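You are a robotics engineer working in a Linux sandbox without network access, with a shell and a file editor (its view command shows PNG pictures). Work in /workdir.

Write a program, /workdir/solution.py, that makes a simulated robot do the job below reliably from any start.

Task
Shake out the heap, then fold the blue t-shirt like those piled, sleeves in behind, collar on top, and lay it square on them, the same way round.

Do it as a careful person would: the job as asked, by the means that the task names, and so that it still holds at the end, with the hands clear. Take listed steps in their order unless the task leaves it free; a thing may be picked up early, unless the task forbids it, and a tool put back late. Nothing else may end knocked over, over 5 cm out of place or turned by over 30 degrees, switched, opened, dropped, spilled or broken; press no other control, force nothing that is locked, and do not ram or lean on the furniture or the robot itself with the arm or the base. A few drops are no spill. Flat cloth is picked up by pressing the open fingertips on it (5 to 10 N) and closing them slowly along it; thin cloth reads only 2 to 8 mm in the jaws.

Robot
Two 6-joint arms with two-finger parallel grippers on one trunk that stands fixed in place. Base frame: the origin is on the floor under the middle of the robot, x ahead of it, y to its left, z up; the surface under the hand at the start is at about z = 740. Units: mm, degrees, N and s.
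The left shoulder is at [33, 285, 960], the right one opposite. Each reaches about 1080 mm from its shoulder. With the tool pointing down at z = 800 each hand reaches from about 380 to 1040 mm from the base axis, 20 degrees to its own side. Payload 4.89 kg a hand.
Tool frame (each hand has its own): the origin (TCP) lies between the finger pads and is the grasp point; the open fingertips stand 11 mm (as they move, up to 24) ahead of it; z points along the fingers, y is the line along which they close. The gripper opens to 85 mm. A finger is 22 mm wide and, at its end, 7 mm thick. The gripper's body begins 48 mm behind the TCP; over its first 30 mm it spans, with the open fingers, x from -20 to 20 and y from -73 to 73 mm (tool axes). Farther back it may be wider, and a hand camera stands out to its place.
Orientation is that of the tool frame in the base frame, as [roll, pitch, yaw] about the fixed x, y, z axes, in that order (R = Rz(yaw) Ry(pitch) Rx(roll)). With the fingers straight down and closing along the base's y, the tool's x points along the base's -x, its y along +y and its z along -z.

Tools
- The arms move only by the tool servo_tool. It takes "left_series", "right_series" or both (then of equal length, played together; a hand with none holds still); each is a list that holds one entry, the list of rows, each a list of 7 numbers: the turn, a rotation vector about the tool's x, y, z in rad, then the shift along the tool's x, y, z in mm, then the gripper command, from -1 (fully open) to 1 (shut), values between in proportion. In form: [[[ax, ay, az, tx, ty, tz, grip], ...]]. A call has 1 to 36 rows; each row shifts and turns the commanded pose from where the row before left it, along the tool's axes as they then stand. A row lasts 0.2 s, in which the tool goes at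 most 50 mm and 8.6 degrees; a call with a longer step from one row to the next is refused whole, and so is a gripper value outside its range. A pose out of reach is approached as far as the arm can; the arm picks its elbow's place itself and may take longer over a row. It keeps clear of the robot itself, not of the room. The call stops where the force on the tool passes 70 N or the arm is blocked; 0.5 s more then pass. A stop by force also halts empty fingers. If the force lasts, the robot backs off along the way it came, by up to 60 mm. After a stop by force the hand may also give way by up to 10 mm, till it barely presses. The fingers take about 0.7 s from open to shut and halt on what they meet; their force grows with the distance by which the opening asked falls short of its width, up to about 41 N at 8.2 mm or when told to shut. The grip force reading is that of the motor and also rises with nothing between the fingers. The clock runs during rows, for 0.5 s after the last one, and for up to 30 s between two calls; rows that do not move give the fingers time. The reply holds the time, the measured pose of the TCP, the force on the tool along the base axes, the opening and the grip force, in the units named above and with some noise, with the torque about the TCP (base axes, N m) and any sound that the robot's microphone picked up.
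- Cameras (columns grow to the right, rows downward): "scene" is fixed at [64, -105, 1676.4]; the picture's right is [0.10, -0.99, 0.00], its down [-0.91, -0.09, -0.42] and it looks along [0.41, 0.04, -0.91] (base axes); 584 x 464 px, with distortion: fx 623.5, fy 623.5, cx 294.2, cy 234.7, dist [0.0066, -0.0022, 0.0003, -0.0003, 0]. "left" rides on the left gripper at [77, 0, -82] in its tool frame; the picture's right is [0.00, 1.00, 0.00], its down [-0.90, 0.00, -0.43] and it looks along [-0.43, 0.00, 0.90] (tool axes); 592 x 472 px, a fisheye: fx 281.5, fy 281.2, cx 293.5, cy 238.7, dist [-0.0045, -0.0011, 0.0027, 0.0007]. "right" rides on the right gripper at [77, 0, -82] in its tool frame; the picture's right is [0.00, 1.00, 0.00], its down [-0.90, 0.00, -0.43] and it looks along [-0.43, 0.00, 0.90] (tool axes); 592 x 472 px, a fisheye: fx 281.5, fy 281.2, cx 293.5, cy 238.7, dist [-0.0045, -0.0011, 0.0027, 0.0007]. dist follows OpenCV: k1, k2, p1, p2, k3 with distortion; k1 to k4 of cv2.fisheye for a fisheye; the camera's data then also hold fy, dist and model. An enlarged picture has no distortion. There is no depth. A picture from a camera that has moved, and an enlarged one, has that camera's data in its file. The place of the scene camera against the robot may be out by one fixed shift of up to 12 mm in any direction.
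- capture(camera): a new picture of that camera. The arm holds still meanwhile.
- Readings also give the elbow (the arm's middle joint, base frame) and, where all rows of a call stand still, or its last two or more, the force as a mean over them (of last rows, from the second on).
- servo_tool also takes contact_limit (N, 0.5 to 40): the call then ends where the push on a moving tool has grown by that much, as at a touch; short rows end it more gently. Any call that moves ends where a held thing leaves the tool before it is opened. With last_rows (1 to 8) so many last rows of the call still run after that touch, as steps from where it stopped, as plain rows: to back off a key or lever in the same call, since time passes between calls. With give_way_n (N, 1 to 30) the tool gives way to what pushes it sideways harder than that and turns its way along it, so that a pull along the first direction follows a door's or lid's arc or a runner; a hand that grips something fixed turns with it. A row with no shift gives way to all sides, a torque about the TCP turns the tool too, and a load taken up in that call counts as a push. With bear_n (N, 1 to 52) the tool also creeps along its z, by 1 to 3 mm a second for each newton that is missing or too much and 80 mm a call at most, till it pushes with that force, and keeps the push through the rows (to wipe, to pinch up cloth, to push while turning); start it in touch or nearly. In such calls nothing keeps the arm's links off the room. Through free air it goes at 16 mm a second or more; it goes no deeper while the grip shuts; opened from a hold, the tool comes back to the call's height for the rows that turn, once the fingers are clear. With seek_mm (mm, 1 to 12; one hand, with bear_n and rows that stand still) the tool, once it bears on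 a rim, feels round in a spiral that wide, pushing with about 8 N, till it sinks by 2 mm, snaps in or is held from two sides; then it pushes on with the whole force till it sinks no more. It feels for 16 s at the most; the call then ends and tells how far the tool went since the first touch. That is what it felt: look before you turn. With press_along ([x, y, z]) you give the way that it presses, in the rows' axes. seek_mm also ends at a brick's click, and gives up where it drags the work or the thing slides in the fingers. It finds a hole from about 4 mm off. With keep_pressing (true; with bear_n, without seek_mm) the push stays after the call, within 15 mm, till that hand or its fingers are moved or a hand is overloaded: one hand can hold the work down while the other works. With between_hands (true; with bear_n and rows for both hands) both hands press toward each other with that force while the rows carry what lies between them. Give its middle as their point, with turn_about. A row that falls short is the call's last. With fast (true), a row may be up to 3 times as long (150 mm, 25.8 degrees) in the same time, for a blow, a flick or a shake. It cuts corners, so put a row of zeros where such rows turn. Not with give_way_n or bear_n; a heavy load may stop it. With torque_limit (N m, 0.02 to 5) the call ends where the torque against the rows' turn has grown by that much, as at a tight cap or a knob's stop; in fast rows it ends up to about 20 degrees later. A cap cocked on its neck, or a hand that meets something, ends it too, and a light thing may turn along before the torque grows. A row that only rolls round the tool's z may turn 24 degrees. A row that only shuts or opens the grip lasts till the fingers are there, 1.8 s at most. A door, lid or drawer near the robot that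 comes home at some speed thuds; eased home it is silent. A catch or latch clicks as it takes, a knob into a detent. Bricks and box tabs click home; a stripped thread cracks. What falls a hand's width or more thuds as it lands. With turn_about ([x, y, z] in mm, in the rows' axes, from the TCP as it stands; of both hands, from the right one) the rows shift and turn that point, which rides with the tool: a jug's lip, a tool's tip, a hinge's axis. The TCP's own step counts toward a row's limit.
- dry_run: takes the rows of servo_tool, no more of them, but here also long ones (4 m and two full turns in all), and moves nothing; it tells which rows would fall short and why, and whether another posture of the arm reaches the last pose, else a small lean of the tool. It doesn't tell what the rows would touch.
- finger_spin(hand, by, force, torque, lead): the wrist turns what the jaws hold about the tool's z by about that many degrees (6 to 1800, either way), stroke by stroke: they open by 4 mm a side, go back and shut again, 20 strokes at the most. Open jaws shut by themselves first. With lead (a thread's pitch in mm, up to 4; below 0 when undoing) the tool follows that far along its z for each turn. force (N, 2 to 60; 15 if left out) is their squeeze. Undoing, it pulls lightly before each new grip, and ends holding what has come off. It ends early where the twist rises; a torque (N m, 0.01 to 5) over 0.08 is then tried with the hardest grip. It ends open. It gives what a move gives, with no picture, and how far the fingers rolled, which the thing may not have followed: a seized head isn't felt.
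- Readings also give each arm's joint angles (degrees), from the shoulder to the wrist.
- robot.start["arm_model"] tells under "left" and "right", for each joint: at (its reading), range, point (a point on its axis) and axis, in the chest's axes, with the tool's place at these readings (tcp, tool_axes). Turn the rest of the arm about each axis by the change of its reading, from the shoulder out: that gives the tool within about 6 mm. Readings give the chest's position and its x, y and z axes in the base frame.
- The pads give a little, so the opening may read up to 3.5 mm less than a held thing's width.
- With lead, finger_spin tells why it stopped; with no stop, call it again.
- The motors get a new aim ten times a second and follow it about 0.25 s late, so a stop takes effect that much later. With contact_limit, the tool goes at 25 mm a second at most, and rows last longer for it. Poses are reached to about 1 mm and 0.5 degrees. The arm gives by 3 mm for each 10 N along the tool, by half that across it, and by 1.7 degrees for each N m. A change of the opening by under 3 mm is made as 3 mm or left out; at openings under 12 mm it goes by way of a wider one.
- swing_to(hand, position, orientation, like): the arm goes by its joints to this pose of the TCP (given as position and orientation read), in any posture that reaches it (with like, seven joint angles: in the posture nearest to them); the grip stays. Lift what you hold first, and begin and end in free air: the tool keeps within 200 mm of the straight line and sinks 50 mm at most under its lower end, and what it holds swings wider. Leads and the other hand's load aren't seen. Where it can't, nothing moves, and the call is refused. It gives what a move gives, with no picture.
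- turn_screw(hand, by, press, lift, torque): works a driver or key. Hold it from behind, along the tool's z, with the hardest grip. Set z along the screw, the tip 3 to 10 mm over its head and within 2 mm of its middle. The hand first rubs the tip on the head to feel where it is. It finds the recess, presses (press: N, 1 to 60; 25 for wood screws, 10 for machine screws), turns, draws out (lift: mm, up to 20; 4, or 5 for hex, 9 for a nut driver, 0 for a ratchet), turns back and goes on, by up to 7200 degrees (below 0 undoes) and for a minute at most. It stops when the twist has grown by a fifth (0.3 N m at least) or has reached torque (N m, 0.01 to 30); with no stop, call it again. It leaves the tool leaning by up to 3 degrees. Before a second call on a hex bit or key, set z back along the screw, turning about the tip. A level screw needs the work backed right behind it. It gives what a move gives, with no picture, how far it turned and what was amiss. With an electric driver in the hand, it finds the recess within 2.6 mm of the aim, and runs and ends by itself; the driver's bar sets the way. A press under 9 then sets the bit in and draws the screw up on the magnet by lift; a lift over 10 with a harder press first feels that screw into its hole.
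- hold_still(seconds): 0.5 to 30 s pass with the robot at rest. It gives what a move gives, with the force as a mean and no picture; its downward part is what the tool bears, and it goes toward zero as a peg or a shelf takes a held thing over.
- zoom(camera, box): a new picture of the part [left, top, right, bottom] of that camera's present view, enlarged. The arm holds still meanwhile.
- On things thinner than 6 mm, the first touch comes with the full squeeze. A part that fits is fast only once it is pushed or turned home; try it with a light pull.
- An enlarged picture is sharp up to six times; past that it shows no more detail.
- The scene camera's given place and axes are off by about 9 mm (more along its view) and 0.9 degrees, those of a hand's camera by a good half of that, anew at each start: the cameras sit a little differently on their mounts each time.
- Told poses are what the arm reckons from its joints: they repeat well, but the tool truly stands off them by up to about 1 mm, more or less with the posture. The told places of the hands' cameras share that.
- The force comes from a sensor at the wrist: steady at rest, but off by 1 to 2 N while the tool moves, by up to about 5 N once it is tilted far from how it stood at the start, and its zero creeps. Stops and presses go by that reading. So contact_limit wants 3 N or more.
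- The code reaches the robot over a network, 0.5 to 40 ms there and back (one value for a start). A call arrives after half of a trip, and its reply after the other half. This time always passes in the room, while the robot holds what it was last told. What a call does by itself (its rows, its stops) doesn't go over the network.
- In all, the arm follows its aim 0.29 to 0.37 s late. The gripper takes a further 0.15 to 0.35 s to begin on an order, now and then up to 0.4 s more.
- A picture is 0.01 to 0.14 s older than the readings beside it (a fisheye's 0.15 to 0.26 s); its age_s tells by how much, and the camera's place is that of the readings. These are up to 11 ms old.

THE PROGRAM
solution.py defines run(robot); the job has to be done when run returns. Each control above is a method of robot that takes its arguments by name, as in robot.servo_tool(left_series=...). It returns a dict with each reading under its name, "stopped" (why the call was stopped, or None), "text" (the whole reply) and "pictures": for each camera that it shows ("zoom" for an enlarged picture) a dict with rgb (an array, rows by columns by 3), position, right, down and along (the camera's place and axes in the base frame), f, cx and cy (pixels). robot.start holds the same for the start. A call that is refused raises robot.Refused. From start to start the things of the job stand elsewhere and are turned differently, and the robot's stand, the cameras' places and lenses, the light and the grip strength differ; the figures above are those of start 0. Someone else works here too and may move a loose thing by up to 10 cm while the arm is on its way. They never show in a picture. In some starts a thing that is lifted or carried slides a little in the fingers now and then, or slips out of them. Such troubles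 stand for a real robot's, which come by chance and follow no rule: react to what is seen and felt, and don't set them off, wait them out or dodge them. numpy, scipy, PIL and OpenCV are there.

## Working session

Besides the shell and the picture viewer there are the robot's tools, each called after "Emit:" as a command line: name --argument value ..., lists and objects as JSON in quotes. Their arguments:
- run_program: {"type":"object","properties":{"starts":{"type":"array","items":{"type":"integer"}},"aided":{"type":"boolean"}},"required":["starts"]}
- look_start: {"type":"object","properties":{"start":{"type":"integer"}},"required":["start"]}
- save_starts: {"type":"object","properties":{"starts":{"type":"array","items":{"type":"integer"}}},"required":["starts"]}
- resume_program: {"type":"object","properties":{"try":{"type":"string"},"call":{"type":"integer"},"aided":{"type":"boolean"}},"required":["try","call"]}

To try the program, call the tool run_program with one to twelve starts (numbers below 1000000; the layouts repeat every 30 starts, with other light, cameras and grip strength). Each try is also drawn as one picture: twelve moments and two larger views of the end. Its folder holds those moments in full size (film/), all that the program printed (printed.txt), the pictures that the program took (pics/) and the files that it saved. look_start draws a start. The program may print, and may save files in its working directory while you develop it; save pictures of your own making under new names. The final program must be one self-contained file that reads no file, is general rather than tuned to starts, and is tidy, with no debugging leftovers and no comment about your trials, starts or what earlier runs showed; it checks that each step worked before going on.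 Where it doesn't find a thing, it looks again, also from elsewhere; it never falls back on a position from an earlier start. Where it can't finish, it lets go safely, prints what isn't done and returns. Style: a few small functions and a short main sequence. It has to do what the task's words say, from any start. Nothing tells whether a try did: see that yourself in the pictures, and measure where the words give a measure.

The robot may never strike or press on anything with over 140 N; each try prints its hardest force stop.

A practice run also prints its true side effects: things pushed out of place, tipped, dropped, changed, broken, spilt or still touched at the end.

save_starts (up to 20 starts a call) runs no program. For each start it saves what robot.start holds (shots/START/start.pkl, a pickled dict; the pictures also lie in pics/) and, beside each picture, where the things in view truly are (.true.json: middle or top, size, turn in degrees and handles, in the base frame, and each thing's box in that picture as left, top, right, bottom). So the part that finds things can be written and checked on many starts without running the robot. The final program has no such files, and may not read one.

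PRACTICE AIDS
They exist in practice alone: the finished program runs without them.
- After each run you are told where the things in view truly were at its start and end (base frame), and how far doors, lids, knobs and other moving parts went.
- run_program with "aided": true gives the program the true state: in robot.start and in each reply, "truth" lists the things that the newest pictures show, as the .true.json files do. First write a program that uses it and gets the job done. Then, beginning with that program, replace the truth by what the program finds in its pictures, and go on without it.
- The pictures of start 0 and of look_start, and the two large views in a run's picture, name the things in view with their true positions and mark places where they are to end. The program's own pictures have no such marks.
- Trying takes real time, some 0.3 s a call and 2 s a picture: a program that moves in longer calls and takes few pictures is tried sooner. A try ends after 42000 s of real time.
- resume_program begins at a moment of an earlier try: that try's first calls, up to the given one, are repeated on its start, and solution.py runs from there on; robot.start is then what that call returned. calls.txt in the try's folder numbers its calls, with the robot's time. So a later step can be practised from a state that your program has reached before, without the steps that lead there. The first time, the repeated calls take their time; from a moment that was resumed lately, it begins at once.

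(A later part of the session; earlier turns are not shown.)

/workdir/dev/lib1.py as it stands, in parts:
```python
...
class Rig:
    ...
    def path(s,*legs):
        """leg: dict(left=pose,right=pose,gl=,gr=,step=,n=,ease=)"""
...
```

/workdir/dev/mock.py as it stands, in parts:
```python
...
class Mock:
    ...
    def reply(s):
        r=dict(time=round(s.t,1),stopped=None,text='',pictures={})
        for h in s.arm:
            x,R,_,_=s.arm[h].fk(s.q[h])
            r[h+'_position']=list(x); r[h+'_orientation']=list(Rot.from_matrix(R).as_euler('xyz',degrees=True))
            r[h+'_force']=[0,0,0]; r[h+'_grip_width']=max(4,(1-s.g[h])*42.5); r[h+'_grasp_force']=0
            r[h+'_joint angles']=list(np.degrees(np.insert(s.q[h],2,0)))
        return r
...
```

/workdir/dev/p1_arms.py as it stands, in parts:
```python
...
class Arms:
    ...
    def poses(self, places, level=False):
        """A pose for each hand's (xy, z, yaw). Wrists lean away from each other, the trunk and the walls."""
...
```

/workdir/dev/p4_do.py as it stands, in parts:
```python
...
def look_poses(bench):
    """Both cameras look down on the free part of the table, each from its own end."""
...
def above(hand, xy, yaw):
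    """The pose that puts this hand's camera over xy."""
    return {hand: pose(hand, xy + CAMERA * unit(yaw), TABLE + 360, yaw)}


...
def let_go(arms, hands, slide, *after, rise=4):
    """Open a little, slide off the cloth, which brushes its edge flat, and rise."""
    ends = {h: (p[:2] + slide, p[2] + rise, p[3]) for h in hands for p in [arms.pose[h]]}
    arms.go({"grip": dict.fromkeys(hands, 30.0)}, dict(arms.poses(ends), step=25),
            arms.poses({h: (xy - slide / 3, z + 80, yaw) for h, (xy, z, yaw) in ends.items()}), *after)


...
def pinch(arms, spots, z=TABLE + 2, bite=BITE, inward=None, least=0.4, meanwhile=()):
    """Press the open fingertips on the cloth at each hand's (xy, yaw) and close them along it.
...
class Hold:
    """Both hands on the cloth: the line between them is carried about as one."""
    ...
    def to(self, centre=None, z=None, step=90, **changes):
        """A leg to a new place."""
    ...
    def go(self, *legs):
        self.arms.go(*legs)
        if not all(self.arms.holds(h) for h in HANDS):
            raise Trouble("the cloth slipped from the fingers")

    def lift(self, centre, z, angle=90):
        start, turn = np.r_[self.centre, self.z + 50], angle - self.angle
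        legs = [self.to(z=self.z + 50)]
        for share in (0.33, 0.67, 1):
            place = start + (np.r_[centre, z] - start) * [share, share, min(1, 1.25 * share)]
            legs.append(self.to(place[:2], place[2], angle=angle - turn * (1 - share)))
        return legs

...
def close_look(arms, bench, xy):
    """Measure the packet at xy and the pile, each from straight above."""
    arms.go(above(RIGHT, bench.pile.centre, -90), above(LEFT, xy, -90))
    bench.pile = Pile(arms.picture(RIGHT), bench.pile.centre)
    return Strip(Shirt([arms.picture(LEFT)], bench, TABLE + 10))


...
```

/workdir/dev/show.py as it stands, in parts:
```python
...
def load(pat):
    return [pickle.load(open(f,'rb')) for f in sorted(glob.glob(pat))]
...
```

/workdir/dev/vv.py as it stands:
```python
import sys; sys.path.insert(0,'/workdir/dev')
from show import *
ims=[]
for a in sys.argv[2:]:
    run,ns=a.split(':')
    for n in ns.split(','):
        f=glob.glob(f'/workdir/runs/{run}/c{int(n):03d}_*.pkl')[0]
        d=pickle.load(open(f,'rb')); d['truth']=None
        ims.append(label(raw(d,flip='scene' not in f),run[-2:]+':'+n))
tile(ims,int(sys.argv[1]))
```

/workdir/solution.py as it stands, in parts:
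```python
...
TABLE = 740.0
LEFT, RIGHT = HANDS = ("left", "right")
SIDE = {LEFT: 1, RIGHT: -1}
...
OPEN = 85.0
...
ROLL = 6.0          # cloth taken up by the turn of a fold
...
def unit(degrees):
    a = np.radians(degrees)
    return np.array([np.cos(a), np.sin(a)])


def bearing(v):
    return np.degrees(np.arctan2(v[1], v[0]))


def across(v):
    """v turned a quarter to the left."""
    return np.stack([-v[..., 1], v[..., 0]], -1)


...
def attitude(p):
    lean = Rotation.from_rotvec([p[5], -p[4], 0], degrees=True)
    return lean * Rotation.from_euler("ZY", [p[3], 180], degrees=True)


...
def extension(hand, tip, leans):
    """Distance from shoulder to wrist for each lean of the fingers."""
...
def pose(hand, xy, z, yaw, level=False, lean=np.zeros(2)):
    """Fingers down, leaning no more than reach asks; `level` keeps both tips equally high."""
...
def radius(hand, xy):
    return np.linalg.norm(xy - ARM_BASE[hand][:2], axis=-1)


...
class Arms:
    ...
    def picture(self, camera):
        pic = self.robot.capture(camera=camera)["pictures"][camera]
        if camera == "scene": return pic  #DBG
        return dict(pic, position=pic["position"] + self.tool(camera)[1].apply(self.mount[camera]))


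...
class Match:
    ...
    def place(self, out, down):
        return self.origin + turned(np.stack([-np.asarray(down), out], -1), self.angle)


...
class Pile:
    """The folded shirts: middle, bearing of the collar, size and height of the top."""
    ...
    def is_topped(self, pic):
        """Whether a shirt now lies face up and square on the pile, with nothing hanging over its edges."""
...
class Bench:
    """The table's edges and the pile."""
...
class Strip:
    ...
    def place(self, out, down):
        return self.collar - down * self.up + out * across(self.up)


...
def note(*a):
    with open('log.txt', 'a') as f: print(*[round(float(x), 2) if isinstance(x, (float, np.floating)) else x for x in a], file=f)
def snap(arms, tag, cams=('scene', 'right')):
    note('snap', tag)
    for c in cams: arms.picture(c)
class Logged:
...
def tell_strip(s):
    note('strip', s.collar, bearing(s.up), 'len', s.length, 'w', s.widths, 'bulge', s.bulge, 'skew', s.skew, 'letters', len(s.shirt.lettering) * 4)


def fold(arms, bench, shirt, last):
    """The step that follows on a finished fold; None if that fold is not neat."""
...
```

View /workdir/out/m.png

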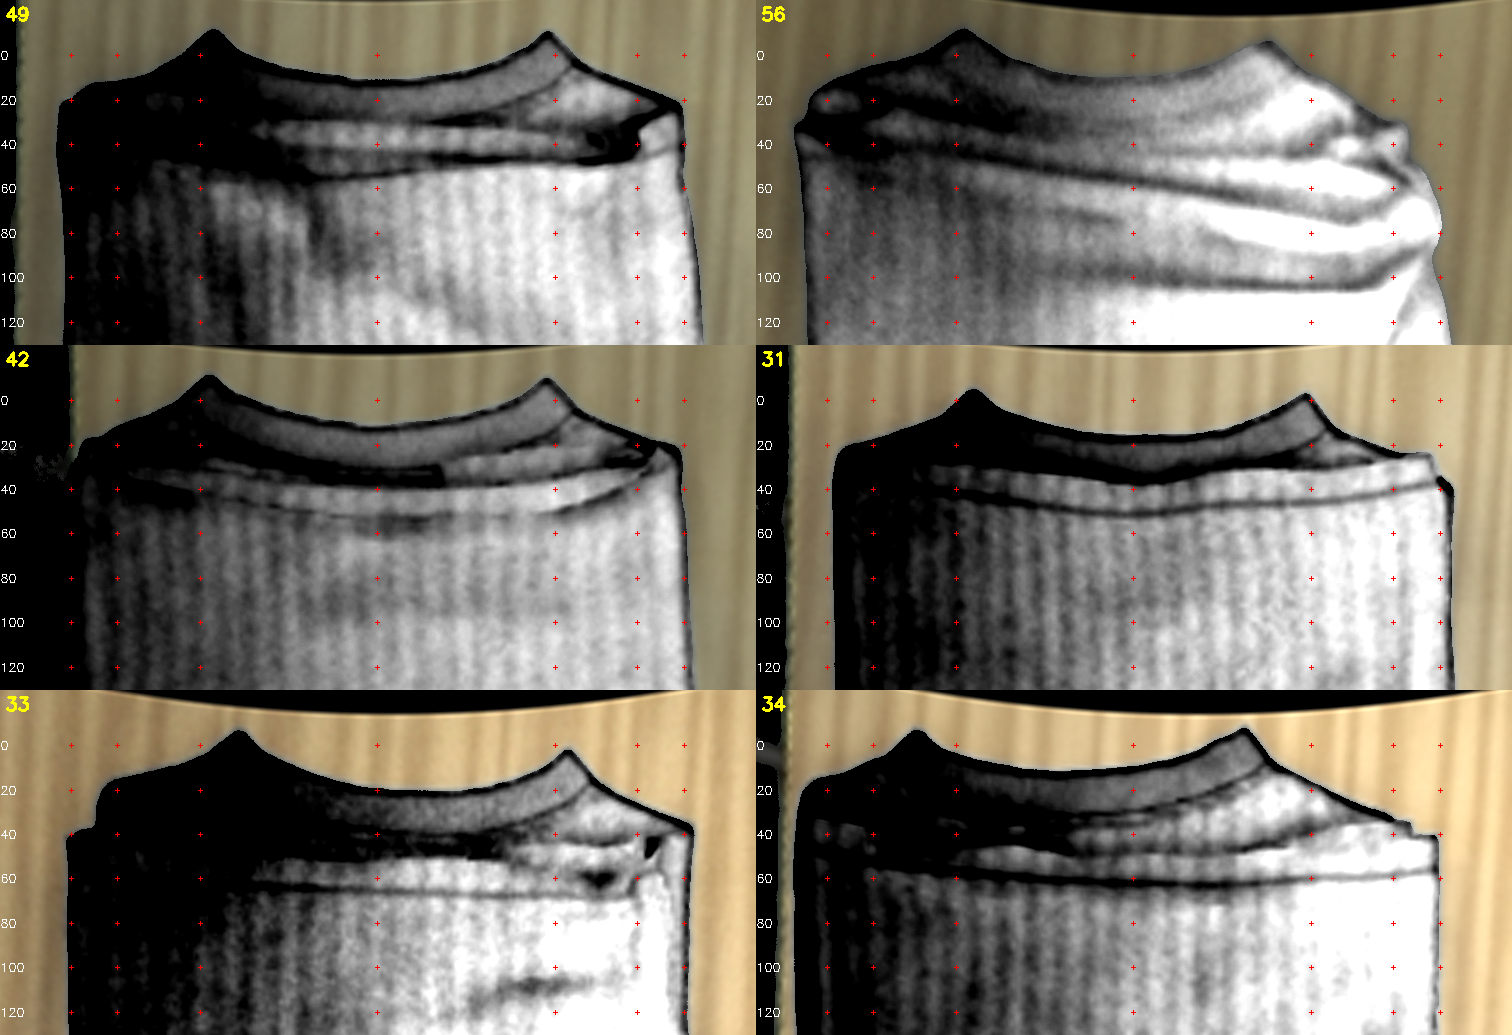

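```bash
cd /workdir; cat dev/m9.py; cat dev/mock.py; sed -n 1,60p dev/kin.py; cat dev/mall.sh; for s in 49 56 42 31 33 34; do awk -v s=$s '/collar seen/{print s, t; exit} /real/{for(i=1;i<=NF;i++) if($i=="real") t+=$(i+1)}' runs/021_start$s/log.txt; done; head -30 runs/021_start42/log.txt | cut -c1-200
```

```text
# kinematic check of all handling steps on every layout, with made-up cloth
import sys,os,glob,pickle; sys.path[:0]=['/workdir','/workdir/dev']; os.chdir('/tmp')
import solution as S, numpy as np, types
from mock import Mock
S.press=lambda arms,aims,f:(arms.go(aims),aims)[1]
S.snap=lambda *a:0
S.note=lambda *a:0
S.Arms.holds=lambda s,h,least=0: s.opening[h]==0
NS=types.SimpleNamespace
PILE=S.Pile
def bench(s):
    S.Pile=PILE; return pickle.load(open(f'/workdir/dev/cache/bench{s}.pkl','rb'))
def strip(collar,up,L):
    st=NS(length=L,up=up,collar=collar,widths=np.array([280,280]),place=lambda o,d:collar-d*up+o*S.across(up))
    st.shirt=NS(last_cloth=lambda p,u,i:p+u*(80-i)); return st
def stretch(self,most):
    self.go(self.to(self.centre - S.unit(self.angle) * (self.true-self.span) / 2, span=self.true))
S.Hold.stretch=stretch
rec={}
old=S.let_go
def let_go(arms,hands,slide,*after,**k):
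    rec['p']={h:arms.pose[h][:2].copy() for h in hands}; old(arms,hands,slide,*after,**k)
S.let_go=let_go
oldp=S.pinch
def pinch(arms,spots,*a,**k):
    oldp(arms,spots,*a,**k)
    if V: print('     pinch',{h:(S.np.round(arms.pose[h]).astype(int).tolist(),round(spots[h][1]),round(S.radius(h,spots[h][0]))) for h in spots})
S.pinch=pinch
V='v' in sys.argv[1] if __name__=='__main__' else 0
def say(*a):
    if V: print(*a)
if __name__=='__main__':
  what=sys.argv[1]
  for s in map(int,sys.argv[2:]):
   try:
    b=bench(s); m=Mock(s); m.bench=b; a=S.Arms(S.Logged(m)); a.corner=np.array([b.far,b.left]); print('==',s,b.near,b.far,b.left,round(b.pile.left))
    a.go({h: S.pose(h, (540, 260 * S.SIDE[h]), S.TABLE + 460, 0) for h in S.HANDS}); a.go(S.look_poses(b)); pl=b.pile.left
    P=b.pile; S.Pile=lambda *a:P
    def ends(e): S.spread_by_ends(a,b,NS(tip=lambda h,sc:e[h]),None); say('  ends',{h:p.round() for h,p in rec['p'].items()},m.t); return rec['p']
    if 'h' in what:
        heap=[t for t in m.start['truth'] if 'works' in t['name']][0]
        c=np.mean(np.array(heap['own_corners'])[:,:2],0) if 'own_corners' in heap else None
        a.go({h: S.pose(h, (540, 260 * S.SIDE[h]), S.TABLE + 460, 0) for h in S.HANDS}); a.go(S.aside(b))
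        for yaw in (90,-90): a.go(S.above('left',np.array(heap.get('middle',c))[:2],yaw))
        a.go({'left':S.look_poses(b)['left']})
        for yaw in (-90,90): a.go(S.above('right',P.centre,yaw))
        a.go(S.look_poses(b))
        S.shake_heap(a,b,NS(points=c[None])); say('  heap',c.round(),m.t)
        tipxy=np.array([max(b.near+170,450),pl+170])*.8+.2*rec['p']['left']
        S.shake_by_tip(a,b,NS(tip=lambda h,sc:tipxy,points=((tipxy+rec['p']['left'])/2)[None]),None); say('  tip',tipxy.round(),m.t)
        S.Hold.true=760
        p=ends({'right':rec['p']['left'].copy(),'left':np.array([min(b.far-110,900),b.left-90])})
        p=ends({'right':p['right']-[5,0],'left':p['left']-[250,0]})
        S.Hold.true=650; t=m.t
        q=p['right']*.41+p['left']*.59-[410,0]; q[0]=max(q[0],b.near+22,345)
        S.spread_by_side(a,b,{'right':p['right']-[5,0],'left':q},54); say('   -> side',{h:q.round() for h,q in rec['p'].items()},round(m.t-t,1))
        S.spread_by_side(a,b,{'left':p['left']-[130,0],'right':np.array([max(p['right'][0]-400,b.near+30,350),p['right'][1]+170])}); say('   -> side H',round(m.t-t,1))
    if 'f' in what:
        S.Hold.true=645; t=m.t; xc=max(b.near+48,350); y,sp=S.berth(b,645)
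        S.spread_by_side(a,b,{'left':np.array([xc+300,y+310]),'right':np.array([xc+340,y-310])},0,np.array([-1.,0])); p=rec['p']
        say('   -> near side',{h:q.round() for h,q in p.items()},round(m.t-t,1)); t=m.t
        collar=p['left']+[113,45]; place=lambda o,d:collar-np.stack([o,d],-1)
        F=NS(match=NS(place=place),side=-1,shirt=NS(depth=np.full(S.GRID.shape[:2],50),bench=b),hem_corner=lambda:place(-214,661))
        F.sleeve=lambda:S.Flank.sleeve(F)
        S.fold_far_side(a,b,F,place(np.array([138,138]),np.array([50,650])))
        say('   -> far side',F.sleeve()-collar,round(m.t-t,1)); t=m.t
        def col(start,up): rec['c']=start+200*up; return rec['c']
        S.Shirt=lambda *a:NS(collar=col)
        S.fold_in_half(a,b,strip(collar,S.unit(90),684))
        say('   -> half',rec['c'].round(),round(m.t-t,1)); t=m.t
        a.go(S.above('right', P.centre, -90), S.above('left', rec['c']-[0,180], -90))
        S.lay_on_pile(a,b,strip(rec['c'],S.unit(90),360)); say('   -> pile',round(m.t-t,1))
        a.go(S.above('right',P.centre,90)); a.go({'right': S.pose('right', P.centre + [90, -200], S.TABLE + 170, 90)}); a.go(S.look_poses(b))
        for sh in ((-60, 70), (40, 70), (-60, 0)): S.take_off_pile(a,b,sh)
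   except S.Trouble as e: print('   TROUBLE',e)
import pickle,sys,json,numpy as np
sys.path.insert(0,'/workdir/dev')
from kin import *
def segdist(a,b,c,d):
    t=np.linspace(0,1,12)[:,None]
    return np.linalg.norm((a+(b-a)*t)[:,None]-(c+(d-c)*t)[None],axis=2).min()
class Mock:
    mock=True
    class Refused(Exception): pass
    def __init__(s,start,truthfn=None):
        s.start=pickle.load(open(f'/workdir/shots/{start}/start.pkl','rb'))
        s.start['truth']=sum([json.load(open(f'/workdir/shots/{start}/pics/000_{c}.true.json'))['things'] for c in('scene','left','right')],[])
        s.arm={h:Arm(s.start['arm_model'][h]) for h in('left','right')}
        s.q={h:s.arm[h].at.copy() for h in s.arm}; s.t=0; s.g={h:-1 for h in s.arm}; s.truthfn=truthfn; s.issues=[]; s.n=0
    def reply(s):
        r=dict(time=round(s.t,1),stopped=None,text='',pictures={})
        for h in s.arm:
            x,R,_,_=s.arm[h].fk(s.q[h])
            r[h+'_position']=list(x); r[h+'_orientation']=list(Rot.from_matrix(R).as_euler('xyz',degrees=True))
            r[h+'_force']=[0,0,0]; r[h+'_grip_width']=max(4,(1-s.g[h])*42.5); r[h+'_grasp_force']=0
            r[h+'_joint angles']=list(np.degrees(np.insert(s.q[h],2,0)))
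        return r
    def caps(s,h):
        x,R,P,A=s.arm[h].fk(s.q[h]); z=R[:,2]; w=55 if s.g[h]<0.5 else 45; o=(P[1]-P[0])/np.linalg.norm(P[1]-P[0])
        return [(P[2],P[3],42),(P[3],P[4],45),(P[4]+(P[4]-P[5])*.4,P[5],45),(P[5]-z*50,x-z*140,45),(x-z*100+R[:,1]*(w-30),x-z*100-R[:,1]*(w-30),35),(x-z*60+R[:,1]*(w-10),x-z*60-R[:,1]*(w-10),18),(x+R@[77,0,-92],x+R@[77,0,-100],22),(x,x-z*50,8),
                (P[1],P[2]+131*o,54),(P[0],P[1]+15*o,62),(P[2],P[2]+140*o,56)]
    def servo_tool(s,left_series=None,right_series=None,fast=False,**kw):
        s.n+=1
        ser={h:v[0] for h,v in(('left',left_series),('right',right_series)) if v}
        T={h:s.arm[h].fk(s.q[h])[:2] for h in ser}; k=3 if fast else 1; bad={}
        N=len(next(iter(ser.values()))); assert N<=36
        for i in range(N):
            for h in ser:
                r=np.array(ser[h][i]); p,R=T[h]
                if np.linalg.norm(r[3:6])>50*k or np.degrees(np.linalg.norm(r[:3]))>8.6*k: bad[h+' step']=(i,r.round(2).tolist())
                T[h]=p+R@r[3:6],R@Rot.from_rotvec(r[:3]).as_matrix()
                q,e,P=s.arm[h].ik(*T[h],s.q[h])
                if np.degrees(np.abs(q-s.q[h]).max())>40: bad[h+' speed']=(i,np.degrees(q-s.q[h]).round().tolist())
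                s.q[h]=q; s.g[h]=r[6]
                if e>2: bad[h+' reach']=(i,round(e),T[h][0].round().tolist(),np.degrees(q).round().tolist())
                low=[min(a[2],b[2])-w for a,b,w in s.caps(h)[:7]]
                if min(low)<745: bad[h+' low']=(i,np.round(low).tolist())
            L,Rr=s.caps('left'),s.caps('right')
            d=min((segdist(a,b,c,e)-w-v,j,k2) for j,(a,b,w) in enumerate(L) for k2,(c,e,v) in enumerate(Rr))
            if d[0]<(50 if max(d[1:])>7 else 42) and d[0]<bad.get('near',(0,(99,)))[1][0]: bad['near']=(i,(round(d[0]),*d[1:]))
            if getattr(s,'bench',None):
                w=max(max(a[1],c[1])+r for a,c,r in L[:7])+15-s.bench.left
                f=max(max(a[0],c[0])+r for a,c,r in L+Rr)-s.bench.far
                if w>125 and w>bad.get('shelf',(0,0))[1]: bad['shelf']=(i,round(w))
                if f>-12 and f>bad.get('wall',(0,0))[1]: bad['wall']=(i,round(f))
            for h in ser:
                if abs(np.degrees(s.q[h][2]))>152: bad[h+' elbow']=(i,round(np.degrees(s.q[h][2])))
            s.t+=.2
        s.t+=.5
        if bad and not(N<3 and s.issues) and not (N==10 and s.issues and s.issues[-1][0]>=s.n-2): s.issues.append((s.n,bad)); import traceback; print('   !!!',[f.name for f in traceback.extract_stack()[1:-4] if f.name not in('go','play')],bad)
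        return s.reply()
    def capture(s,camera):
        s.n+=1
        r=s.reply(); r['pictures']={camera:s.start['pictures'][camera]}
        if s.truthfn: r['truth']=s.truthfn(s,r)
        return r
    def zoom(s,camera,box):
        r=s.capture(camera); r['pictures']['zoom']=r['pictures'][camera]; return r
import numpy as np
from scipy.spatial.transform import Rotation as Rot
class Arm:
    def __init__(s,m,chest=(0,0,960)):
        k=[0,1,3,4,5,6]
        s.at=np.radians(np.array(m['at'])[k]); s.rng=np.radians(np.array(m['range'])[k])
        s.pt=np.array(m['point'])[k]+chest; s.ax=np.array(m['axis'])[k]; s.ax/=np.linalg.norm(s.ax,axis=1)[:,None]
        s.tcp=np.array(m['tcp'])+chest; s.R=Rot.from_matrix(np.array(m['tool_axes']).T).as_matrix()
    def fk(s,q):
        R=np.eye(3);t=np.zeros(3);P=[];A=[]
        for i in range(6):
            P.append(R@s.pt[i]+t);A.append(R@s.ax[i])
            r=Rot.from_rotvec(s.ax[i]*(q[i]-s.at[i])).as_matrix()
            t=t+R@(s.pt[i]-r@s.pt[i]);R=R@r
        return R@s.tcp+t,R@s.R,np.array(P),np.array(A)
    def ik(s,p,R,q,it=40):
        q=q.copy()
        for _ in range(it):
            x,Q,P,A=s.fk(q)
            e=np.r_[p-x,300*Rot.from_matrix(R@Q.T).as_rotvec()]
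            if np.abs(e).max()<.2:break
            J=np.vstack([np.cross(A,x-P).T,300*A.T])
            d=np.linalg.solve(J.T@J+100*np.eye(6),J.T@e); d*=min(1,.3/np.abs(d).max())
            q=np.clip(q+d,s.rng[:,0],s.rng[:,1])
        return q,np.abs(e).max(),P
cd /workdir; w=$1; shift
(python dev/m9.py $w $(seq 0 14) > /tmp/a.txt 2>&1 &  python dev/m9.py $w $(seq 15 29) > /tmp/b.txt 2>&1; wait); cat /tmp/a.txt /tmp/b.txt | grep -v -e '^   ->' -e '^   sides' -e '^   pile' -e '^  heap' -e '^  tip' -e '^  ends' | awk '/^==/{h=$0;next} /^ flank/{f=$0;next} {if(h)print h; h=""; print f, $0}' | cut -c1-230
49 5242
56 5395
42 5109
31 4986
33 5181
34 5187
#1 rows 3 t=1.3 (+1.3) real 4 |l [ 540  260 1224] F[ 0.2  0.2 -0.4] w85.2 |r [ 540 -260 1224] F[ 0.   0.8 -1.1] w85.2 
#2 cap left
#3 cap right [[734, 109, 742], [698, 114, 741], [703, 185, 770], [707, 171, 744]] [565.0, 110.0, 819.0] 0.13
#4 rows 3 t=2.8 (+1.5) real 5 |r [ 703 -395 1144] F[-0.5  1.7 -0.1] w85.2 
#5 rows 5 t=4.4 (+1.6) real 5 |l [ 608  188 1124] F[ 0.  -0.4  0.5] w85.2 
#6 cap left
#7 rows 10 t=7.1 (+2.7) real 8 |l [ 607   34 1125] F[ 0.   0.1 -0.1] w85.2 
#8 cap left
mount left [-2.1 -4.7]
#9 rows 5 t=9.7 (+2.6) real 9 |l [ 692  456 1105] F[-0.1 -0.2  0. ] w85.2 
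#10 rows 5 t=11.3 (+1.6) real 5 |r [ 704 -391 1124] F[-0.5  0.5  0.4] w85.2 
#11 cap right [[734, 109, 742], [698, 114, 741], [703, 185, 770], [707, 171, 744]] [565.0, 110.0, 819.0] 0.13
#12 rows 10 t=14.0 (+2.7) real 8 |r [ 704 -238 1123] F[-0.1  1.  -0.8] w85.2 
#13 cap right [[734, 109, 742], [698, 114, 741], [703, 185, 770], [707, 171, 744]] [565.0, 110.0, 819.0] 0.13
mount right [1.4 7.1]
#14 cap right [[734, 109, 742], [698, 114, 741], [703, 185, 770], [707, 171, 744]] [565.0, 110.0, 819.0] 0.13
#15 rows 3 t=15.6 (+1.6) real 5 |l [ 692  455 1105] F[-0.5 -0.5  0.3] w85.2 |r [ 693   17 1105] F[-0.2  0.2 -0.8] w85.2 
378.0 1088.0 666.0 [ 717.5 -312.5] -5.68 -154.65
#16 cap left
#17 cap right [[734, 109, 742], [698, 114, 741], [703, 185, 770], [707, 171, 744]] [565.0, 110.0, 819.0] 0.13
=== look ['survey'] extent 279.03 area 42320
#18 rows 8 t=20.7 (+5.1) real 238 |l [626 112 847] F[-0.5 -0.2  0.6] w4.0 |r [ 716 -395 1144] F[ 0.   0.6 -0.1] w85.2 
#19 rows 20 t=26.1 (+5.4) real 255 |l [ 531   22 1557] F[ 0.2 -1.2 -1.2] w4.0 
#20 rows 14 t=29.5 (+3.4) real 139 |l [930 544 781] F[-1.3 -1.4  2.3] w4.0 
#21 rows 12 t=33.1 (+3.6) real 91 |l [ 695  453 1103] F[ 0.6 -0.6  0. ] w85.2 |r [ 694   16 1104] F[ 0.1  0.8 -0.2] w85.2 
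#22 cap left
#23 cap right [[683, 288, 741], [680, 77, 751], [668, 185, 746], [846, 550, 741]] [803.0, 429.0, 766.0] 0.27
=== look ['survey', 'heap'] extent 584.05 area 91168
flank -1 score -0.7 share 0.51 [940.7 400.4] 349.3 corner 0.0 False letters 0.0
flank 1 score -0.74 share 0.49 [776.6 124.3] 308.41 corner 0.0 False letters 0.0
```

```bash
cd /workdir; cat > /tmp/r2.py <<'E'
import sys,pickle; sys.path[:0]=['/workdir','/workdir/dev']
import solution as S, numpy as np
for s in range(30):
    b=pickle.load(open(f'/workdir/dev/cache/bench{s}.pkl','rb')); p=b.pile; up=S.unit(p.angle)
    out=[]
    for d,z in ((178,1135),(200,1150),(140,810),(-160,810)):
        for h in S.HANDS:
            xy=p.centre+up*d+S.SIDE[h]*S.across(up)*117
            q=S.pose(h,xy,z,p.angle-90); e=S.extension(h,q[:3],q[None,4:])[0]
            if h=='left' or d<0: out.append(f"{h[0]} r{S.radius(h,xy):.0f} lean{np.linalg.norm(q[4:]):.0f} e{e:.0f}")
    print(s,p.centre.round(),round(p.angle),b.near,b.far,'|',' | '.join(out))
E
python /tmp/r2.py
```

```text
0 [ 492. -414.] 17 248.0 894.0 | l r880 lean21 e783 | l r889 lean24 e784 | l r865 lean0 e764 | l r806 lean0 e704 | r r347 lean5 e273
1 [ 784. -366.] 16 442.0 1146.0 | l r1064 lean76 e786 | l r1078 lean77 e802 | l r1041 lean40 e785 | l r898 lean3 e782 | r r612 lean0 e511
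2 [ 784. -359.] 13 444.0 1158.0 | l r1074 lean76 e796 | l r1088 lean77 e813 | l r1049 lean44 e784 | l r885 lean0 e783 | r r599 lean0 e498
3 [ 615. -330.] -14 248.0 944.0 | l r1017 lean51 e784 | l r1036 lean60 e784 | l r983 lean22 e784 | l r734 lean0 e633 | r r371 lean0 e272
4 [ 746. -200.] 10 496.0 1188.0 | l r966 lean38 e784 | l r983 lean44 e782 | l r937 lean11 e784 | l r736 lean0 e634 | r r554 lean0 e452
5 [ 677. -317.] 11 390.0 1102.0 | l r969 lean39 e782 | l r984 lean44 e783 | l r944 lean13 e782 | l r785 lean0 e684 | r r484 lean0 e383
6 [ 708. -367.] 9 444.0 1150.0 | l r1031 lean56 e784 | l r1046 lean64 e785 | l r1006 lean28 e785 | l r841 lean0 e739 | r r515 lean0 e414
7 [ 492. -404.] -12 238.0 898.0 | l r977 lean41 e782 | l r995 lean47 e782 | l r948 lean14 e781 | l r740 lean0 e639 | r r260 lean23 e270
8 [ 630. -362.] 13 294.0 1004.0 | l r952 lean35 e783 | l r964 lean39 e785 | l r930 lean10 e781 | l r804 lean0 e703 | r r451 lean0 e350
9 [ 652. -212.] 2 344.0 1048.0 | l r918 lean28 e784 | l r936 lean33 e785 | l r888 lean1 e781 | l r674 lean0 e573 | r r445 lean0 e344
10 [ 725. -281.] 19 388.0 1102.0 | l r959 lean37 e781 | l r972 lean41 e784 | l r936 lean11 e783 | l r799 lean0 e698 | r r552 lean0 e450
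11 [ 542. -409.] 18 236.0 898.0 | l r905 lean26 e782 | l r915 lean29 e784 | l r890 lean1 e783 | l r821 lean0 e720 | r r395 lean0 e295
12 [ 710. -318.] -5 386.0 1096.0 | l r1053 lean66 e784 | l r1071 lean77 e796 | l r1021 lean33 e783 | l r788 lean0 e686 | r r481 lean0 e380
13 [ 630. -278.] -2 280.0 998.0 | l r953 lean35 e784 | l r971 lean41 e782 | l r922 lean8 e783 | l r709 lean0 e607 | r r408 lean0 e308
14 [ 804. -113.] -1 444.0 1150.0 | l r1015 lean51 e783 | l r1035 lean59 e785 | l r980 lean21 e785 | l r717 lean0 e616 | r r613 lean0 e511
15 [ 522. -529.] 3 238.0 890.0 | l r1038 lean58 e785 | l r1050 lean67 e784 | l r1017 lean32 e782 | l r891 lean1 e785 | r r387 lean0 e288
16 [ 735. -359.] 11 440.0 1144.0 | l r1038 lean59 e784 | l r1053 lean69 e784 | l r1014 lean31 e782 | l r854 lean0 e752 | r r547 lean0 e446
17 [ 562. -391.] 1 238.0 902.0 | l r967 lean38 e784 | l r982 lean43 e785 | l r941 lean12 e783 | l r776 lean0 e675 | r r357 lean3 e273
18 [ 526. -436.] -3 238.0 904.0 | l r990 lean44 e782 | l r1005 lean49 e785 | l r964 lean17 e785 | l r796 lean0 e694 | r r326 lean9 e272
19 [ 653. -347.] -10 300.0 998.0 | l r1042 lean60 e785 | l r1061 lean77 e786 | l r1010 lean29 e785 | l r773 lean0 e671 | r r416 lean0 e316
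20 [ 630. -415.] 6 300.0 998.0 | l r1013 lean50 e784 | l r1028 lean57 e783 | l r989 lean24 e783 | l r838 lean0 e736 | r r443 lean0 e343
21 [ 493. -353.] -7 244.0 952.0 | l r921 lean29 e782 | l r938 lean34 e782 | l r893 lean2 e782 | l r700 lean0 e599 | r r263 lean23 e273
22 [ 598. -404.] 18 248.0 942.0 | l r938 lean32 e784 | l r948 lean36 e783 | l r922 lean8 e782 | l r840 lean0 e738 | r r448 lean0 e347
23 [ 651. -347.] -10 292.0 1000.0 | l r1041 lean60 e784 | l r1060 lean76 e785 | l r1009 lean29 e784 | l r772 lean0 e670 | r r414 lean0 e314
24 [ 454. -426.] 11 240.0 902.0 | l r887 lean23 e780 | l r898 lean26 e783 | l r871 lean0 e769 | l r790 lean0 e688 | r r299 lean15 e274
25 [ 674. -337.] 13 328.0 1042.0 | l r973 lean40 e782 | l r987 lean45 e782 | l r949 lean14 e783 | l r805 lean0 e703 | r r488 lean0 e387
26 [ 430. -515.] -5 270.0 888.0 | l r1002 lean47 e783 | l r1016 lean53 e782 | l r979 lean21 e783 | l r835 lean0 e734 | r r283 lean18 e272
27 [ 536. -415.] -6 248.0 944.0 | l r992 lean44 e785 | l r1009 lean50 e785 | l r964 lean17 e785 | l r776 lean0 e674 | r r320 lean10 e271
28 [ 554. -405.] -16 236.0 898.0 | l r1034 lean57 e784 | l r1053 lean69 e784 | l r1002 lean27 e784 | l r765 lean0 e664 | r r312 lean12 e273
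29 [ 559. -311.] 5 296.0 998.0 | l r897 lean24 e784 | l r912 lean29 e781 | l r871 lean0 e770 | l r709 lean0 e608 | r r350 lean4 e272
```

```bash
cd /workdir; grep "^strip" runs/021_start42/log.txt; cp dev/p4_do.py dev/old_p4f.py; cp solution.py dev/sol_021.py
cat > dev/r0.py <<'E'


def resumed(robot, length):
    """State of 021_start42 at call 81; finishes the half fold."""
    arms = Arms(Logged(robot))
    bench = Bench.__new__(Bench); bench.near, bench.far, bench.left = 378.0, 1088.0, 666.0
    pile = bench.pile = Pile.__new__(Pile)
    pile.centre, pile.angle, pile.left, pile.length, pile.width, pile.top = np.array([717.5, -312.5]), -5.68, -154.65, 355, 280, TABLE + 45
    arms.corner = np.array([bench.far, bench.left])
    arms.mount[LEFT] = attitude([0, 0, 0, -90, 0, 0]).inv().apply([-2.1, -4.7, 0])
    arms.mount[RIGHT] = attitude([0, 0, 0, 90, 0, 0]).inv().apply([1.4, 7.1, 0])
    hold, up, side, held, collar = Hold(arms), unit(UP), 106, 639.05, np.array([529.9, 323.5])
    hang = held - length - ROLL
    end = collar - up * (length - hang - 4)
    hold.go(hold.to(end - up * (hang - 50), TABLE + hang - 45, step=45), hold.to(end - up * 40, TABLE + 65, step=45),
            hold.to(end, TABLE + 18, step=30))
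    clear = {RIGHT: pose(RIGHT, end + across(up) * side - up * 190, TABLE + 200, 20)}
    let_go(arms, HANDS, 55 * up, clear, rise=-5)
    packet = close_look(arms, bench, collar - up * 175); tell_strip(packet)
    return arms, bench, packet


def views(arms, bench):
    pile = bench.pile
    snap(arms, "end", ("scene",))
    note("topped", pile.is_topped(arms.picture(RIGHT)))
    for p in (above(RIGHT, pile.centre, 90), {RIGHT: pose(RIGHT, pile.centre + [90, -200], TABLE + 170, 90)}):
        arms.go(p); snap(arms, "turned", (RIGHT,))
E
cat > dev/r1.py <<'E'


def lay_on_pile(arms, bench, packet):
    """Lift the face-down packet by its fold and lay it face up on the pile, collar first."""
    pile, side = bench.pile, packet.widths[1] / 2 - 24
    points = {h: packet.place(-SIDE[h] * side, packet.length - 15) for h in HANDS}
    note("pile", pile.centre, pile.angle, pile.length, pile.width, "pins", points)  #DBG
    pinch(arms, {h: (p, bearing(packet.up) - 90) for h, p in points.items()}, TABLE + 6, 46, packet.up)
    snap(arms, "pinched", HANDS)  #DBG
    hold, up = Hold(arms), unit(pile.angle)
    leftward = (packet.collar - hold.centre) @ across(packet.up)
    angle = pile.angle + 90 - np.degrees(np.arcsin(unit(hold.angle) @ packet.up))
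    hang = packet.length - 5
    end = pile.centre - up * (hang - 18) / 2 + across(up) * leftward
    start, z = end + up * (hang + 12), pile.top + hang
    hold.go(hold.to(z=hold.z + 40, step=40, span=hold.span + 6), hold.to(hold.centre + packet.up * 110, TABLE + 200, step=70))
    snap(arms, "lifting", ("scene", "left", "right"))  #DBG
    hold.go(hold.to(hold.centre + packet.up * 60, z - 30, step=70), *hold.lift(start, z + 35, angle), hold.to(), hold.to(), hold.to())
    snap(arms, "over pile", ("scene", "left", "right"))  #DBG
    hold.go(hold.to(z=z + 5, step=30), hold.to(start - up * 60, z - 45, step=25))
    snap(arms, "touched", ("scene", "left", "right"))  #DBG
    hold.go(hold.to(end + up * 45, pile.top + 62, step=45), hold.to(end, pile.top + 22, step=20))
    snap(arms, "landed", ("scene", "left", "right"))  #DBG
    let_go(arms, HANDS, -45 * up, rise=-3)
    snap(arms, "risen", ("scene", "left", "right"))  #DBG
    arms.go(hold.to(end, pile.top + 220) | {"grip": dict.fromkeys(HANDS, OPEN)},
            {LEFT: look_poses(bench)[LEFT]}, above(RIGHT, pile.centre, -90))


def run(robot):
    arms, bench, packet = resumed(robot, 349)
    try:
        lay_on_pile(arms, bench, packet)
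    except Trouble as why:
        note("TROUBLE", why); snap(arms, "trouble", ("scene", "left", "right")); return
    views(arms, bench)
E
sed -n 95,125p runs/021_start42/log.txt | cut -c1-200
```

```text
strip [531.9 617.5] 89.62 len 678.05 w [264.4 271.9] bulge 5.26 skew 1.55 letters 0
strip [531.3 326.3] 90.18 len 350.27 w [270.9 289.8] bulge 2.84 skew 0.71 letters 0
#62 rows 10 t=123.2 (+2.6) real 119 |l [690 554 766] F[ 3.8 -0.5 12.8] w4.8 |r [658 -62 767] F[ 3.8  0.8 10.6] w4.4 
#63 rows 9 t=125.6 (+2.4) real 89 |l [ 874  542 1283] F[ 0.1 -1.1 -0.5] w4.4 |r [ 869  -75 1282] F[ 0.8  0.7 -1.5] w4.4 
#64 rows 1 t=126.4 (+0.8) real 24 |l [ 870  543 1292] F[ 0.4 -3.8 -0.4] w4.4 |r [ 868 -107 1288] F[ 0.3  3.  -1.7] w4.4 
stretch 651.27 3.4 0.9
#65 rows 26 t=132.3 (+5.9) real 256 |l [424 583 781] F[ 0.5 -2.2  0.3] w4.4 |r [426 -69 780] F[ 0.7  3.7 -0.8] w4.0 
#66 rows 8 t=136.1 (+3.8) real 95 |l [ 695  457 1103] F[ 0.1 -0.1  0.2] w85.2 |r [ 695   16 1102] F[-0.2  0.8 -0.8] w85.2 
#67 cap left
#68 cap right [[754, -62, 742], [509, -47, 755], [616, 482, 750], [888, 466, 741]] [535.0, 598.0, 742.0] 0.74
=== look ['survey', 'heap', 'tip', 'ends', 'side', 'side', 'near side'] extent 747.7 area 263836
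flank -1 score 0.95 share 1.0 [535.1 618.2] 90.9 corner 1.0 True letters 0.0
flank 1 score 0.46 share 0.37 [402.1 -24.6] 243.28 corner 1.0 True letters 0.0
crease [135.2 142. ] 6.08
far side {'left': array([870. , 437.5]), 'right': array([748., -48.])}
#69 rows 7 t=139.7 (+3.6) real 14 |l [870 436 779] F[-0.4  0.2  0.3] w50.4 |r [748 -49 780] F[ 0.4  0.4 -0.6] w50.0 
#70 rows 3 t=140.9 (+1.2) real 43 |l [870 437 764] F[-0.5 -0.3  5. ] w50.4 |r [749 -48 763] F[-0.4  0.2  4.8] w50.4 
press left 736.7 4.7 right 736.7 5.4
#71 rows 10 t=144.1 (+3.2) real 184 |l [846 438 767] F[ 1.4 -2.1 10.6] w3.6 |r [724 -48 767] F[ 2.9  1.5 10.5] w5.2 
#72 rows 14 t=147.7 (+3.6) real 210 |l [491 443 776] F[0.9 0.  1.3] w3.6 |r [597 -45 774] F[0.2 1.2 0.6] w5.2 
#73 rows 9 t=150.8 (+3.1) real 125 |l [ 693  456 1103] F[-0.9  0.2 -0.4] w85.2 |r [ 692   14 1104] F[-0.1  1.7 -0.7] w85.2 
#74 cap left
#75 cap right [[559, -51, 750], [509, -47, 755], [612, 480, 751], [455, 468, 762]] [531.0, 599.0, 742.0] 0.49
=== look ['survey', 'heap', 'tip', 'ends', 'side', 'side', 'near side', 'far side'] extent 711.69 area 177296
strip [531.9 617.5] 89.62 len 678.05 w [264.4 271.9] bulge 5.26 skew 1.55 letters 0
neat True
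half {'left': array([633.4, -46.3]), 'right': array([421.6, -42.9])}
#76 rows 10 t=153.7 (+2.9) real 27 |l [639 -47 781] F[-0.2  0.1 -0.5] w46.4 |r [419 -44 781] F[ 0.4  1.2 -0.1] w46.0 
#77 rows 3 t=154.9 (+1.2) real 42 |l [636 -46 766] F[-0.6  0.2  6.2] w46.8 |r [421 -42 766] F[-0.7  0.7  6.3] w46.4 
press left 739.1 6.7 right 739.1 6.4
#78 rows 9 t=157.3 (+2.4) real 261 |l [635 -24 768] F[-2.7 -1.9 12.4] w4.4 |r [421 -20 768] F[-1.9 -2.2 14.9] w6.0 
#79 rows 9 t=159.7 (+2.4) real 246 |l [ 638  -38 1034] F[-1.  -0.3 -0.4] w4.0 |r [ 416  -36 1034] F[ 0.7  0.4 -0.6] w6.0 
collar due [529.9 320. ] held 639.05 hang 276.05
```

```bash
cd /workdir; echo "UP = 89.62" >> dev/r0.py; cat > dev/mkr.sh <<'E'
cd /workdir/dev; cat p1_arms.py p2_see.py p3_shirt.py p4_do.py debug.py r0.py $1 > ../solution.py
E
cat > dev/mr.py <<'E'
# mock check of a resume experiment
import sys,os,pickle; sys.path[:0]=['/workdir','/workdir/dev']; os.chdir('/tmp')
import solution as S, numpy as np
from mock import Mock
S.press=lambda arms,aims,f:(arms.go(aims),aims)[1]
S.Arms.holds=lambda s,h,least=0: s.opening[h]==0
S.note=lambda *a: print(*a) if 'v' in sys.argv or not str(a[0]).startswith('#') else 0
m=Mock(12); a=S.Arms(S.Logged(m)); 
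a.go({'left':S.pose('left',(638,200),1100,0),'right':S.pose('right',(416,-200),1100,0)})
a.go(a.poses({'left':((638,-38),1016,0),'right':((416,-36),1016,0)})|{'grip':dict.fromkeys(S.HANDS,0.)})
m.start=dict(m.start,**{k:v for k,v in m.reply().items() if k!='pictures'})
def cap(camera):
    r=m.reply(); n={'left':88,'right':87,'scene':96}[camera]
    r['pictures']={camera:pickle.load(open(f'/workdir/runs/021_start42/c{n:03d}_{camera}.pkl','rb'))['pic']}; return r
m.capture=cap
S.run(m); print('sim time',m.t)
E
sh dev/mkr.sh r1.py; python dev/mr.py v 2>&1 | cut -c1-200
```

```text
#1 rows 2 t=0.9 (+0.9) real 0 |l [ 638  200 1124] F[0 0 0] w85.0 |r [ 416 -200 1124] F[0 0 0] w85.0 
#2 rows 3 t=2.0 (+1.1) real 0 |l [ 639  -38 1040] F[0 0 0] w4.0 |r [ 415  -36 1040] F[0 0 0] w4.0 
#1 rows 10 t=4.5 (+2.5) real 0 |l [642 262 782] F[0 0 0] w4.0 |r [417 264 782] F[0 0 0] w4.0 
#2 rows 8 t=6.6 (+2.1) real 0 |l [642 298 857] F[0 0 0] w30.0 |r [422  73 964] F[0 0 0] w30.0 
#3 rows 12 t=9.5 (+2.9) real 0 |l [ 529   72 1124] F[0 0 0] w30.0 |r [ 717 -389 1124] F[0 0 0] w30.0 
#4 cap right
#5 cap left
strip [531.2 326.3] 90.20526793128194 len 350.2811215217537 w [271.  289.6] bulge 2.777070315831196 skew 0.7620642694629046 letters 0
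pile [ 716.  -312.3] -5.949653184079125 358.0439904833817 281.4965387262544 pins {'left': array([653.2,  -8.5]), 'right': array([411.6,  -9.4])}
#6 rows 10 t=12.0 (+2.5) real 0 |l [653  -9 784] F[0 0 0] w46.0 |r [411  -9 784] F[0 0 0] w46.0 
#7 rows 1 t=12.7 (+0.7) real 0 |l [653  -9 767] F[0 0 0] w46.0 |r [411  -9 767] F[0 0 0] w46.0 
#8 rows 9 t=15.0 (+2.3) real 0 |l [653  14 770] F[0 0 0] w4.0 |r [411  14 770] F[0 0 0] w4.0 
snap pinched
#9 cap left
#10 cap right
#11 rows 4 t=16.3 (+1.3) real 0 |l [656 124 964] F[0 0 0] w4.0 |r [408 124 964] F[0 0 0] w4.0 
snap lifting
#12 cap scene
#13 cap left
#14 cap right
#15 rows 16 t=20.0 (+3.7) real 0 |l [ 901 -198 1170] F[0 0 0] w4.0 |r [ 889 -454 1188] F[0 0 0] w4.0 
snap over pile
#16 cap scene
#17 cap left
#18 cap right
#19 rows 5 t=21.5 (+1.5) real 0 |l [ 847 -194 1102] F[0 0 0] w4.0 |r [ 836 -449 1109] F[0 0 0] w4.0 
snap touched
#20 cap scene
#21 cap left
#22 cap right
#23 rows 11 t=24.2 (+2.7) real 0 |l [ 566 -172  831] F[0 0 0] w4.0 |r [ 540 -419  831] F[0 0 0] w4.0 
snap landed
#24 cap scene
#25 cap left
#26 cap right
#27 rows 4 t=25.5 (+1.3) real 0 |l [ 536 -169  908] F[0 0 0] w30.0 |r [ 511 -415  908] F[0 0 0] w30.0 
snap risen
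#28 cap scene
#29 cap left
#30 cap right
#31 rows 22 t=30.4 (+4.9) real 0 |l [ 693  456 1104] F[0 0 0] w85.0 |r [ 716 -389 1124] F[0 0 0] w85.0 
snap end
#32 cap scene
#33 cap right
topped over 0.0 print 796 771 [-6.6  0.1] [-6.3 -0.8]
slope -0.004226206036210479
topped True
#34 rows 10 t=32.9 (+2.5) real 0 |r [ 716 -235 1124] F[0 0 0] w85.0 
snap turned
#35 cap right
#36 rows 4 t=34.2 (+1.3) real 0 |r [ 806 -512  934] F[0 0 0] w85.0 
snap turned
#37 cap right
sim time 34.19999999999995
```

Emit:
resume_program --try "021_start42" --call 81 --aided true

```text
start 42: the program ran to its end; ended at 200 s after 37 calls; force stops 0; side effects: none; picture: runs/022_start42/film.png
truly, at the start (base frame, mm): blue works t-shirt middle [628.0, 112.0, 786.0], its own corners (two of the hem, then the upper outer ends) [[734.0, 109.0, 742.0], [698.0, 114.0, 741.0], [703.0, 185.0, 770.0], [707.0, 171.0, 744.0]], the middle of its top edge [565.0, 110.0, 819.0], 13% lying open; folded blue t-shirt middle [719.0, -312.0, 777.0], turned -96.0 degrees; folded blue t-shirt middle [735.0, -315.0, 757.0], turned -98.0 degrees; shirt board middle [715.0, -307.0, 744.0], turned -97.0 degrees
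truly, at the end (base frame, mm): blue works t-shirt middle [700.0, -315.0, 799.0], its own corners (two of the hem, then the upper outer ends) [[857.0, -232.0, 795.0], [796.0, -512.0, 754.0], [803.0, -362.0, 794.0], [803.0, -291.0, 812.0]], the middle of its top edge [872.0, -326.0, 789.0], 32% lying open; folded blue t-shirt middle [719.0, -312.0, 777.0], turned -96.0 degrees; folded blue t-shirt middle [735.0, -315.0, 757.0], turned -98.0 degrees; shirt board middle [715.0, -307.0, 744.0], turned -97.0 degrees
```

```bash
cd /workdir; cut -c1-200 runs/022_start42/log.txt; python dev/vv.py 3 022_start42:9,10,12,13,14,16,17,18,20
```

```text
#1 rows 10 t=162.4 (+2.6) real 113 |l [642 262 784] F[-1.1 -0.7  2. ] w4.0 |r [418 263 783] F[0.9 0.3 0.7] w6.0 
#2 rows 8 t=165.2 (+2.8) real 106 |l [641 298 856] F[ 0.1  0.  -0.5] w30.0 |r [423  73 962] F[ 0.   0.5 -0.6] w30.0 
#3 rows 12 t=168.2 (+3.0) real 5 |l [ 528   73 1125] F[-0.3  0.4 -0.5] w30.0 |r [ 719 -388 1127] F[-0.5  0.5 -0.4] w30.0 
#4 cap right [[573, 307, 744], [485, 295, 744], [614, 190, 748], [455, 184, 752]] [532.0, 308.0, 742.0] 0.27
#5 cap left
strip [526.3 324.9] 90.81 len 344.8 w [277.7 288.8] bulge 2.74 skew 1.1 letters 0
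pile [ 716.3 -311.7] -6.05 357.78 281.67 pins {'left': array([651.3,  -3.2]), 'right': array([410.6,  -6.6])}
#6 rows 10 t=171.2 (+3.0) real 27 |l [650  -4 783] F[-0.2  0.4  0.5] w46.0 |r [411  -7 784] F[-0.2  0.   0.4] w46.0 
#7 rows 3 t=172.4 (+1.2) real 53 |l [652  -3 769] F[-2.2  0.8  7.6] w46.8 |r [411  -6 769] F[-0.3  1.3  5.9] w46.4 
press left 741.5 7.1 right 741.5 5.5
#8 rows 9 t=174.8 (+2.4) real 129 |l [651  17 772] F[-1.6 -4.5 15. ] w8.0 |r [411  16 770] F[ 2.  -3.6 13.7] w6.8 
snap pinched
#9 cap left
#10 cap right [[577, 302, 744], [486, 293, 744], [615, 186, 748], [455, 180, 752]] [534.0, 305.0, 742.0] 0.25
#11 rows 4 t=176.3 (+1.5) real 86 |l [653 129 956] F[-1.8  0.  -1. ] w6.8 |r [406 127 958] F[ 2.6  1.1 -1.7] w6.8 
snap lifting
#12 cap scene
#13 cap left
#14 cap right [[575, 302, 744], [486, 292, 744], [613, 186, 754], [453, 187, 763]] [534.0, 304.0, 742.0] 0.16
#15 rows 17 t=180.5 (+4.2) real 304 |l [ 898 -200 1165] F[ 0.6 -2.4 -0.8] w6.0 |r [ 889 -453 1182] F[ 0.4  1.4 -0.8] w6.4 
snap over pile
#16 cap scene
#17 cap left
#18 cap right [[926, -256, 847], [915, -472, 848], [912, -377, 891], [935, -313, 923]] [959.0, -324.0, 844.0] 0.08
#19 rows 5 t=182.8 (+2.3) real 137 |l [ 843 -194 1097] F[ 0.7 -2.7 -0.1] w4.4 |r [ 834 -448 1104] F[-0.3  2.3 -0.8] w6.4 
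snap touched
#20 cap scene
#21 cap left
#22 cap right [[890, -247, 789], [824, -471, 769], [830, -366, 811], [868, -302, 835]] [910.0, -327.0, 764.0] 0.1
#23 rows 11 t=185.7 (+2.9) real 117 |l [ 568 -172  833] F[ 1.8 -1.8  2.1] w4.4 |r [ 544 -419  832] F[ 0.7  2.  -0.2] w6.4 
snap landed
#24 cap scene
#25 cap left
#26 cap right [[857, -232, 796], [796, -512, 754], [802, -362, 795], [801, -291, 813]] [872.0, -327.0, 789.0] 0.3
#27 rows 4 t=189.5 (+3.8) real 122 |l [ 539 -168  905] F[-0.4  0.1 -0.1] w30.4 |r [ 516 -415  907] F[0.2 1.2 0.2] w30.4 
snap risen
#28 cap scene
#29 cap left
#30 cap right [[857, -232, 795], [796, -512, 754], [803, -362, 794], [803, -291, 812]] [872.0, -326.0, 789.0] 0.32
#31 rows 22 t=195.4 (+5.9) real 10 |l [ 696  455 1103] F[ 0.3 -0.3  0. ] w84.8 |r [ 714 -388 1125] F[-0.2  1.1 -0.3] w84.8 
snap end
#32 cap scene
#33 cap right [[857, -232, 795], [796, -512, 754], [803, -362, 794], [803, -291, 812]] [872.0, -326.0, 789.0] 0.32
topped over 1936.0 print 797 729 [-6.5 -0.5] [-10.2  -3. ]
topped False
#34 rows 10 t=198.1 (+2.7) real 7 |r [ 717 -235 1124] F[-0.5  0.1 -0.4] w84.8 
snap turned
#35 cap right [[857, -232, 795], [796, -512, 754], [803, -362, 794], [803, -291, 812]] [872.0, -326.0, 789.0] 0.32
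#36 rows 4 t=200.4 (+2.3) real 5 |r [ 806 -510  933] F[-0.4  0.7 -1.1] w84.8 
snap turned
#37 cap right [[857, -232, 795], [796, -512, 754], [803, -362, 794], [803, -291, 812]] [872.0, -326.0, 789.0] 0.32
```

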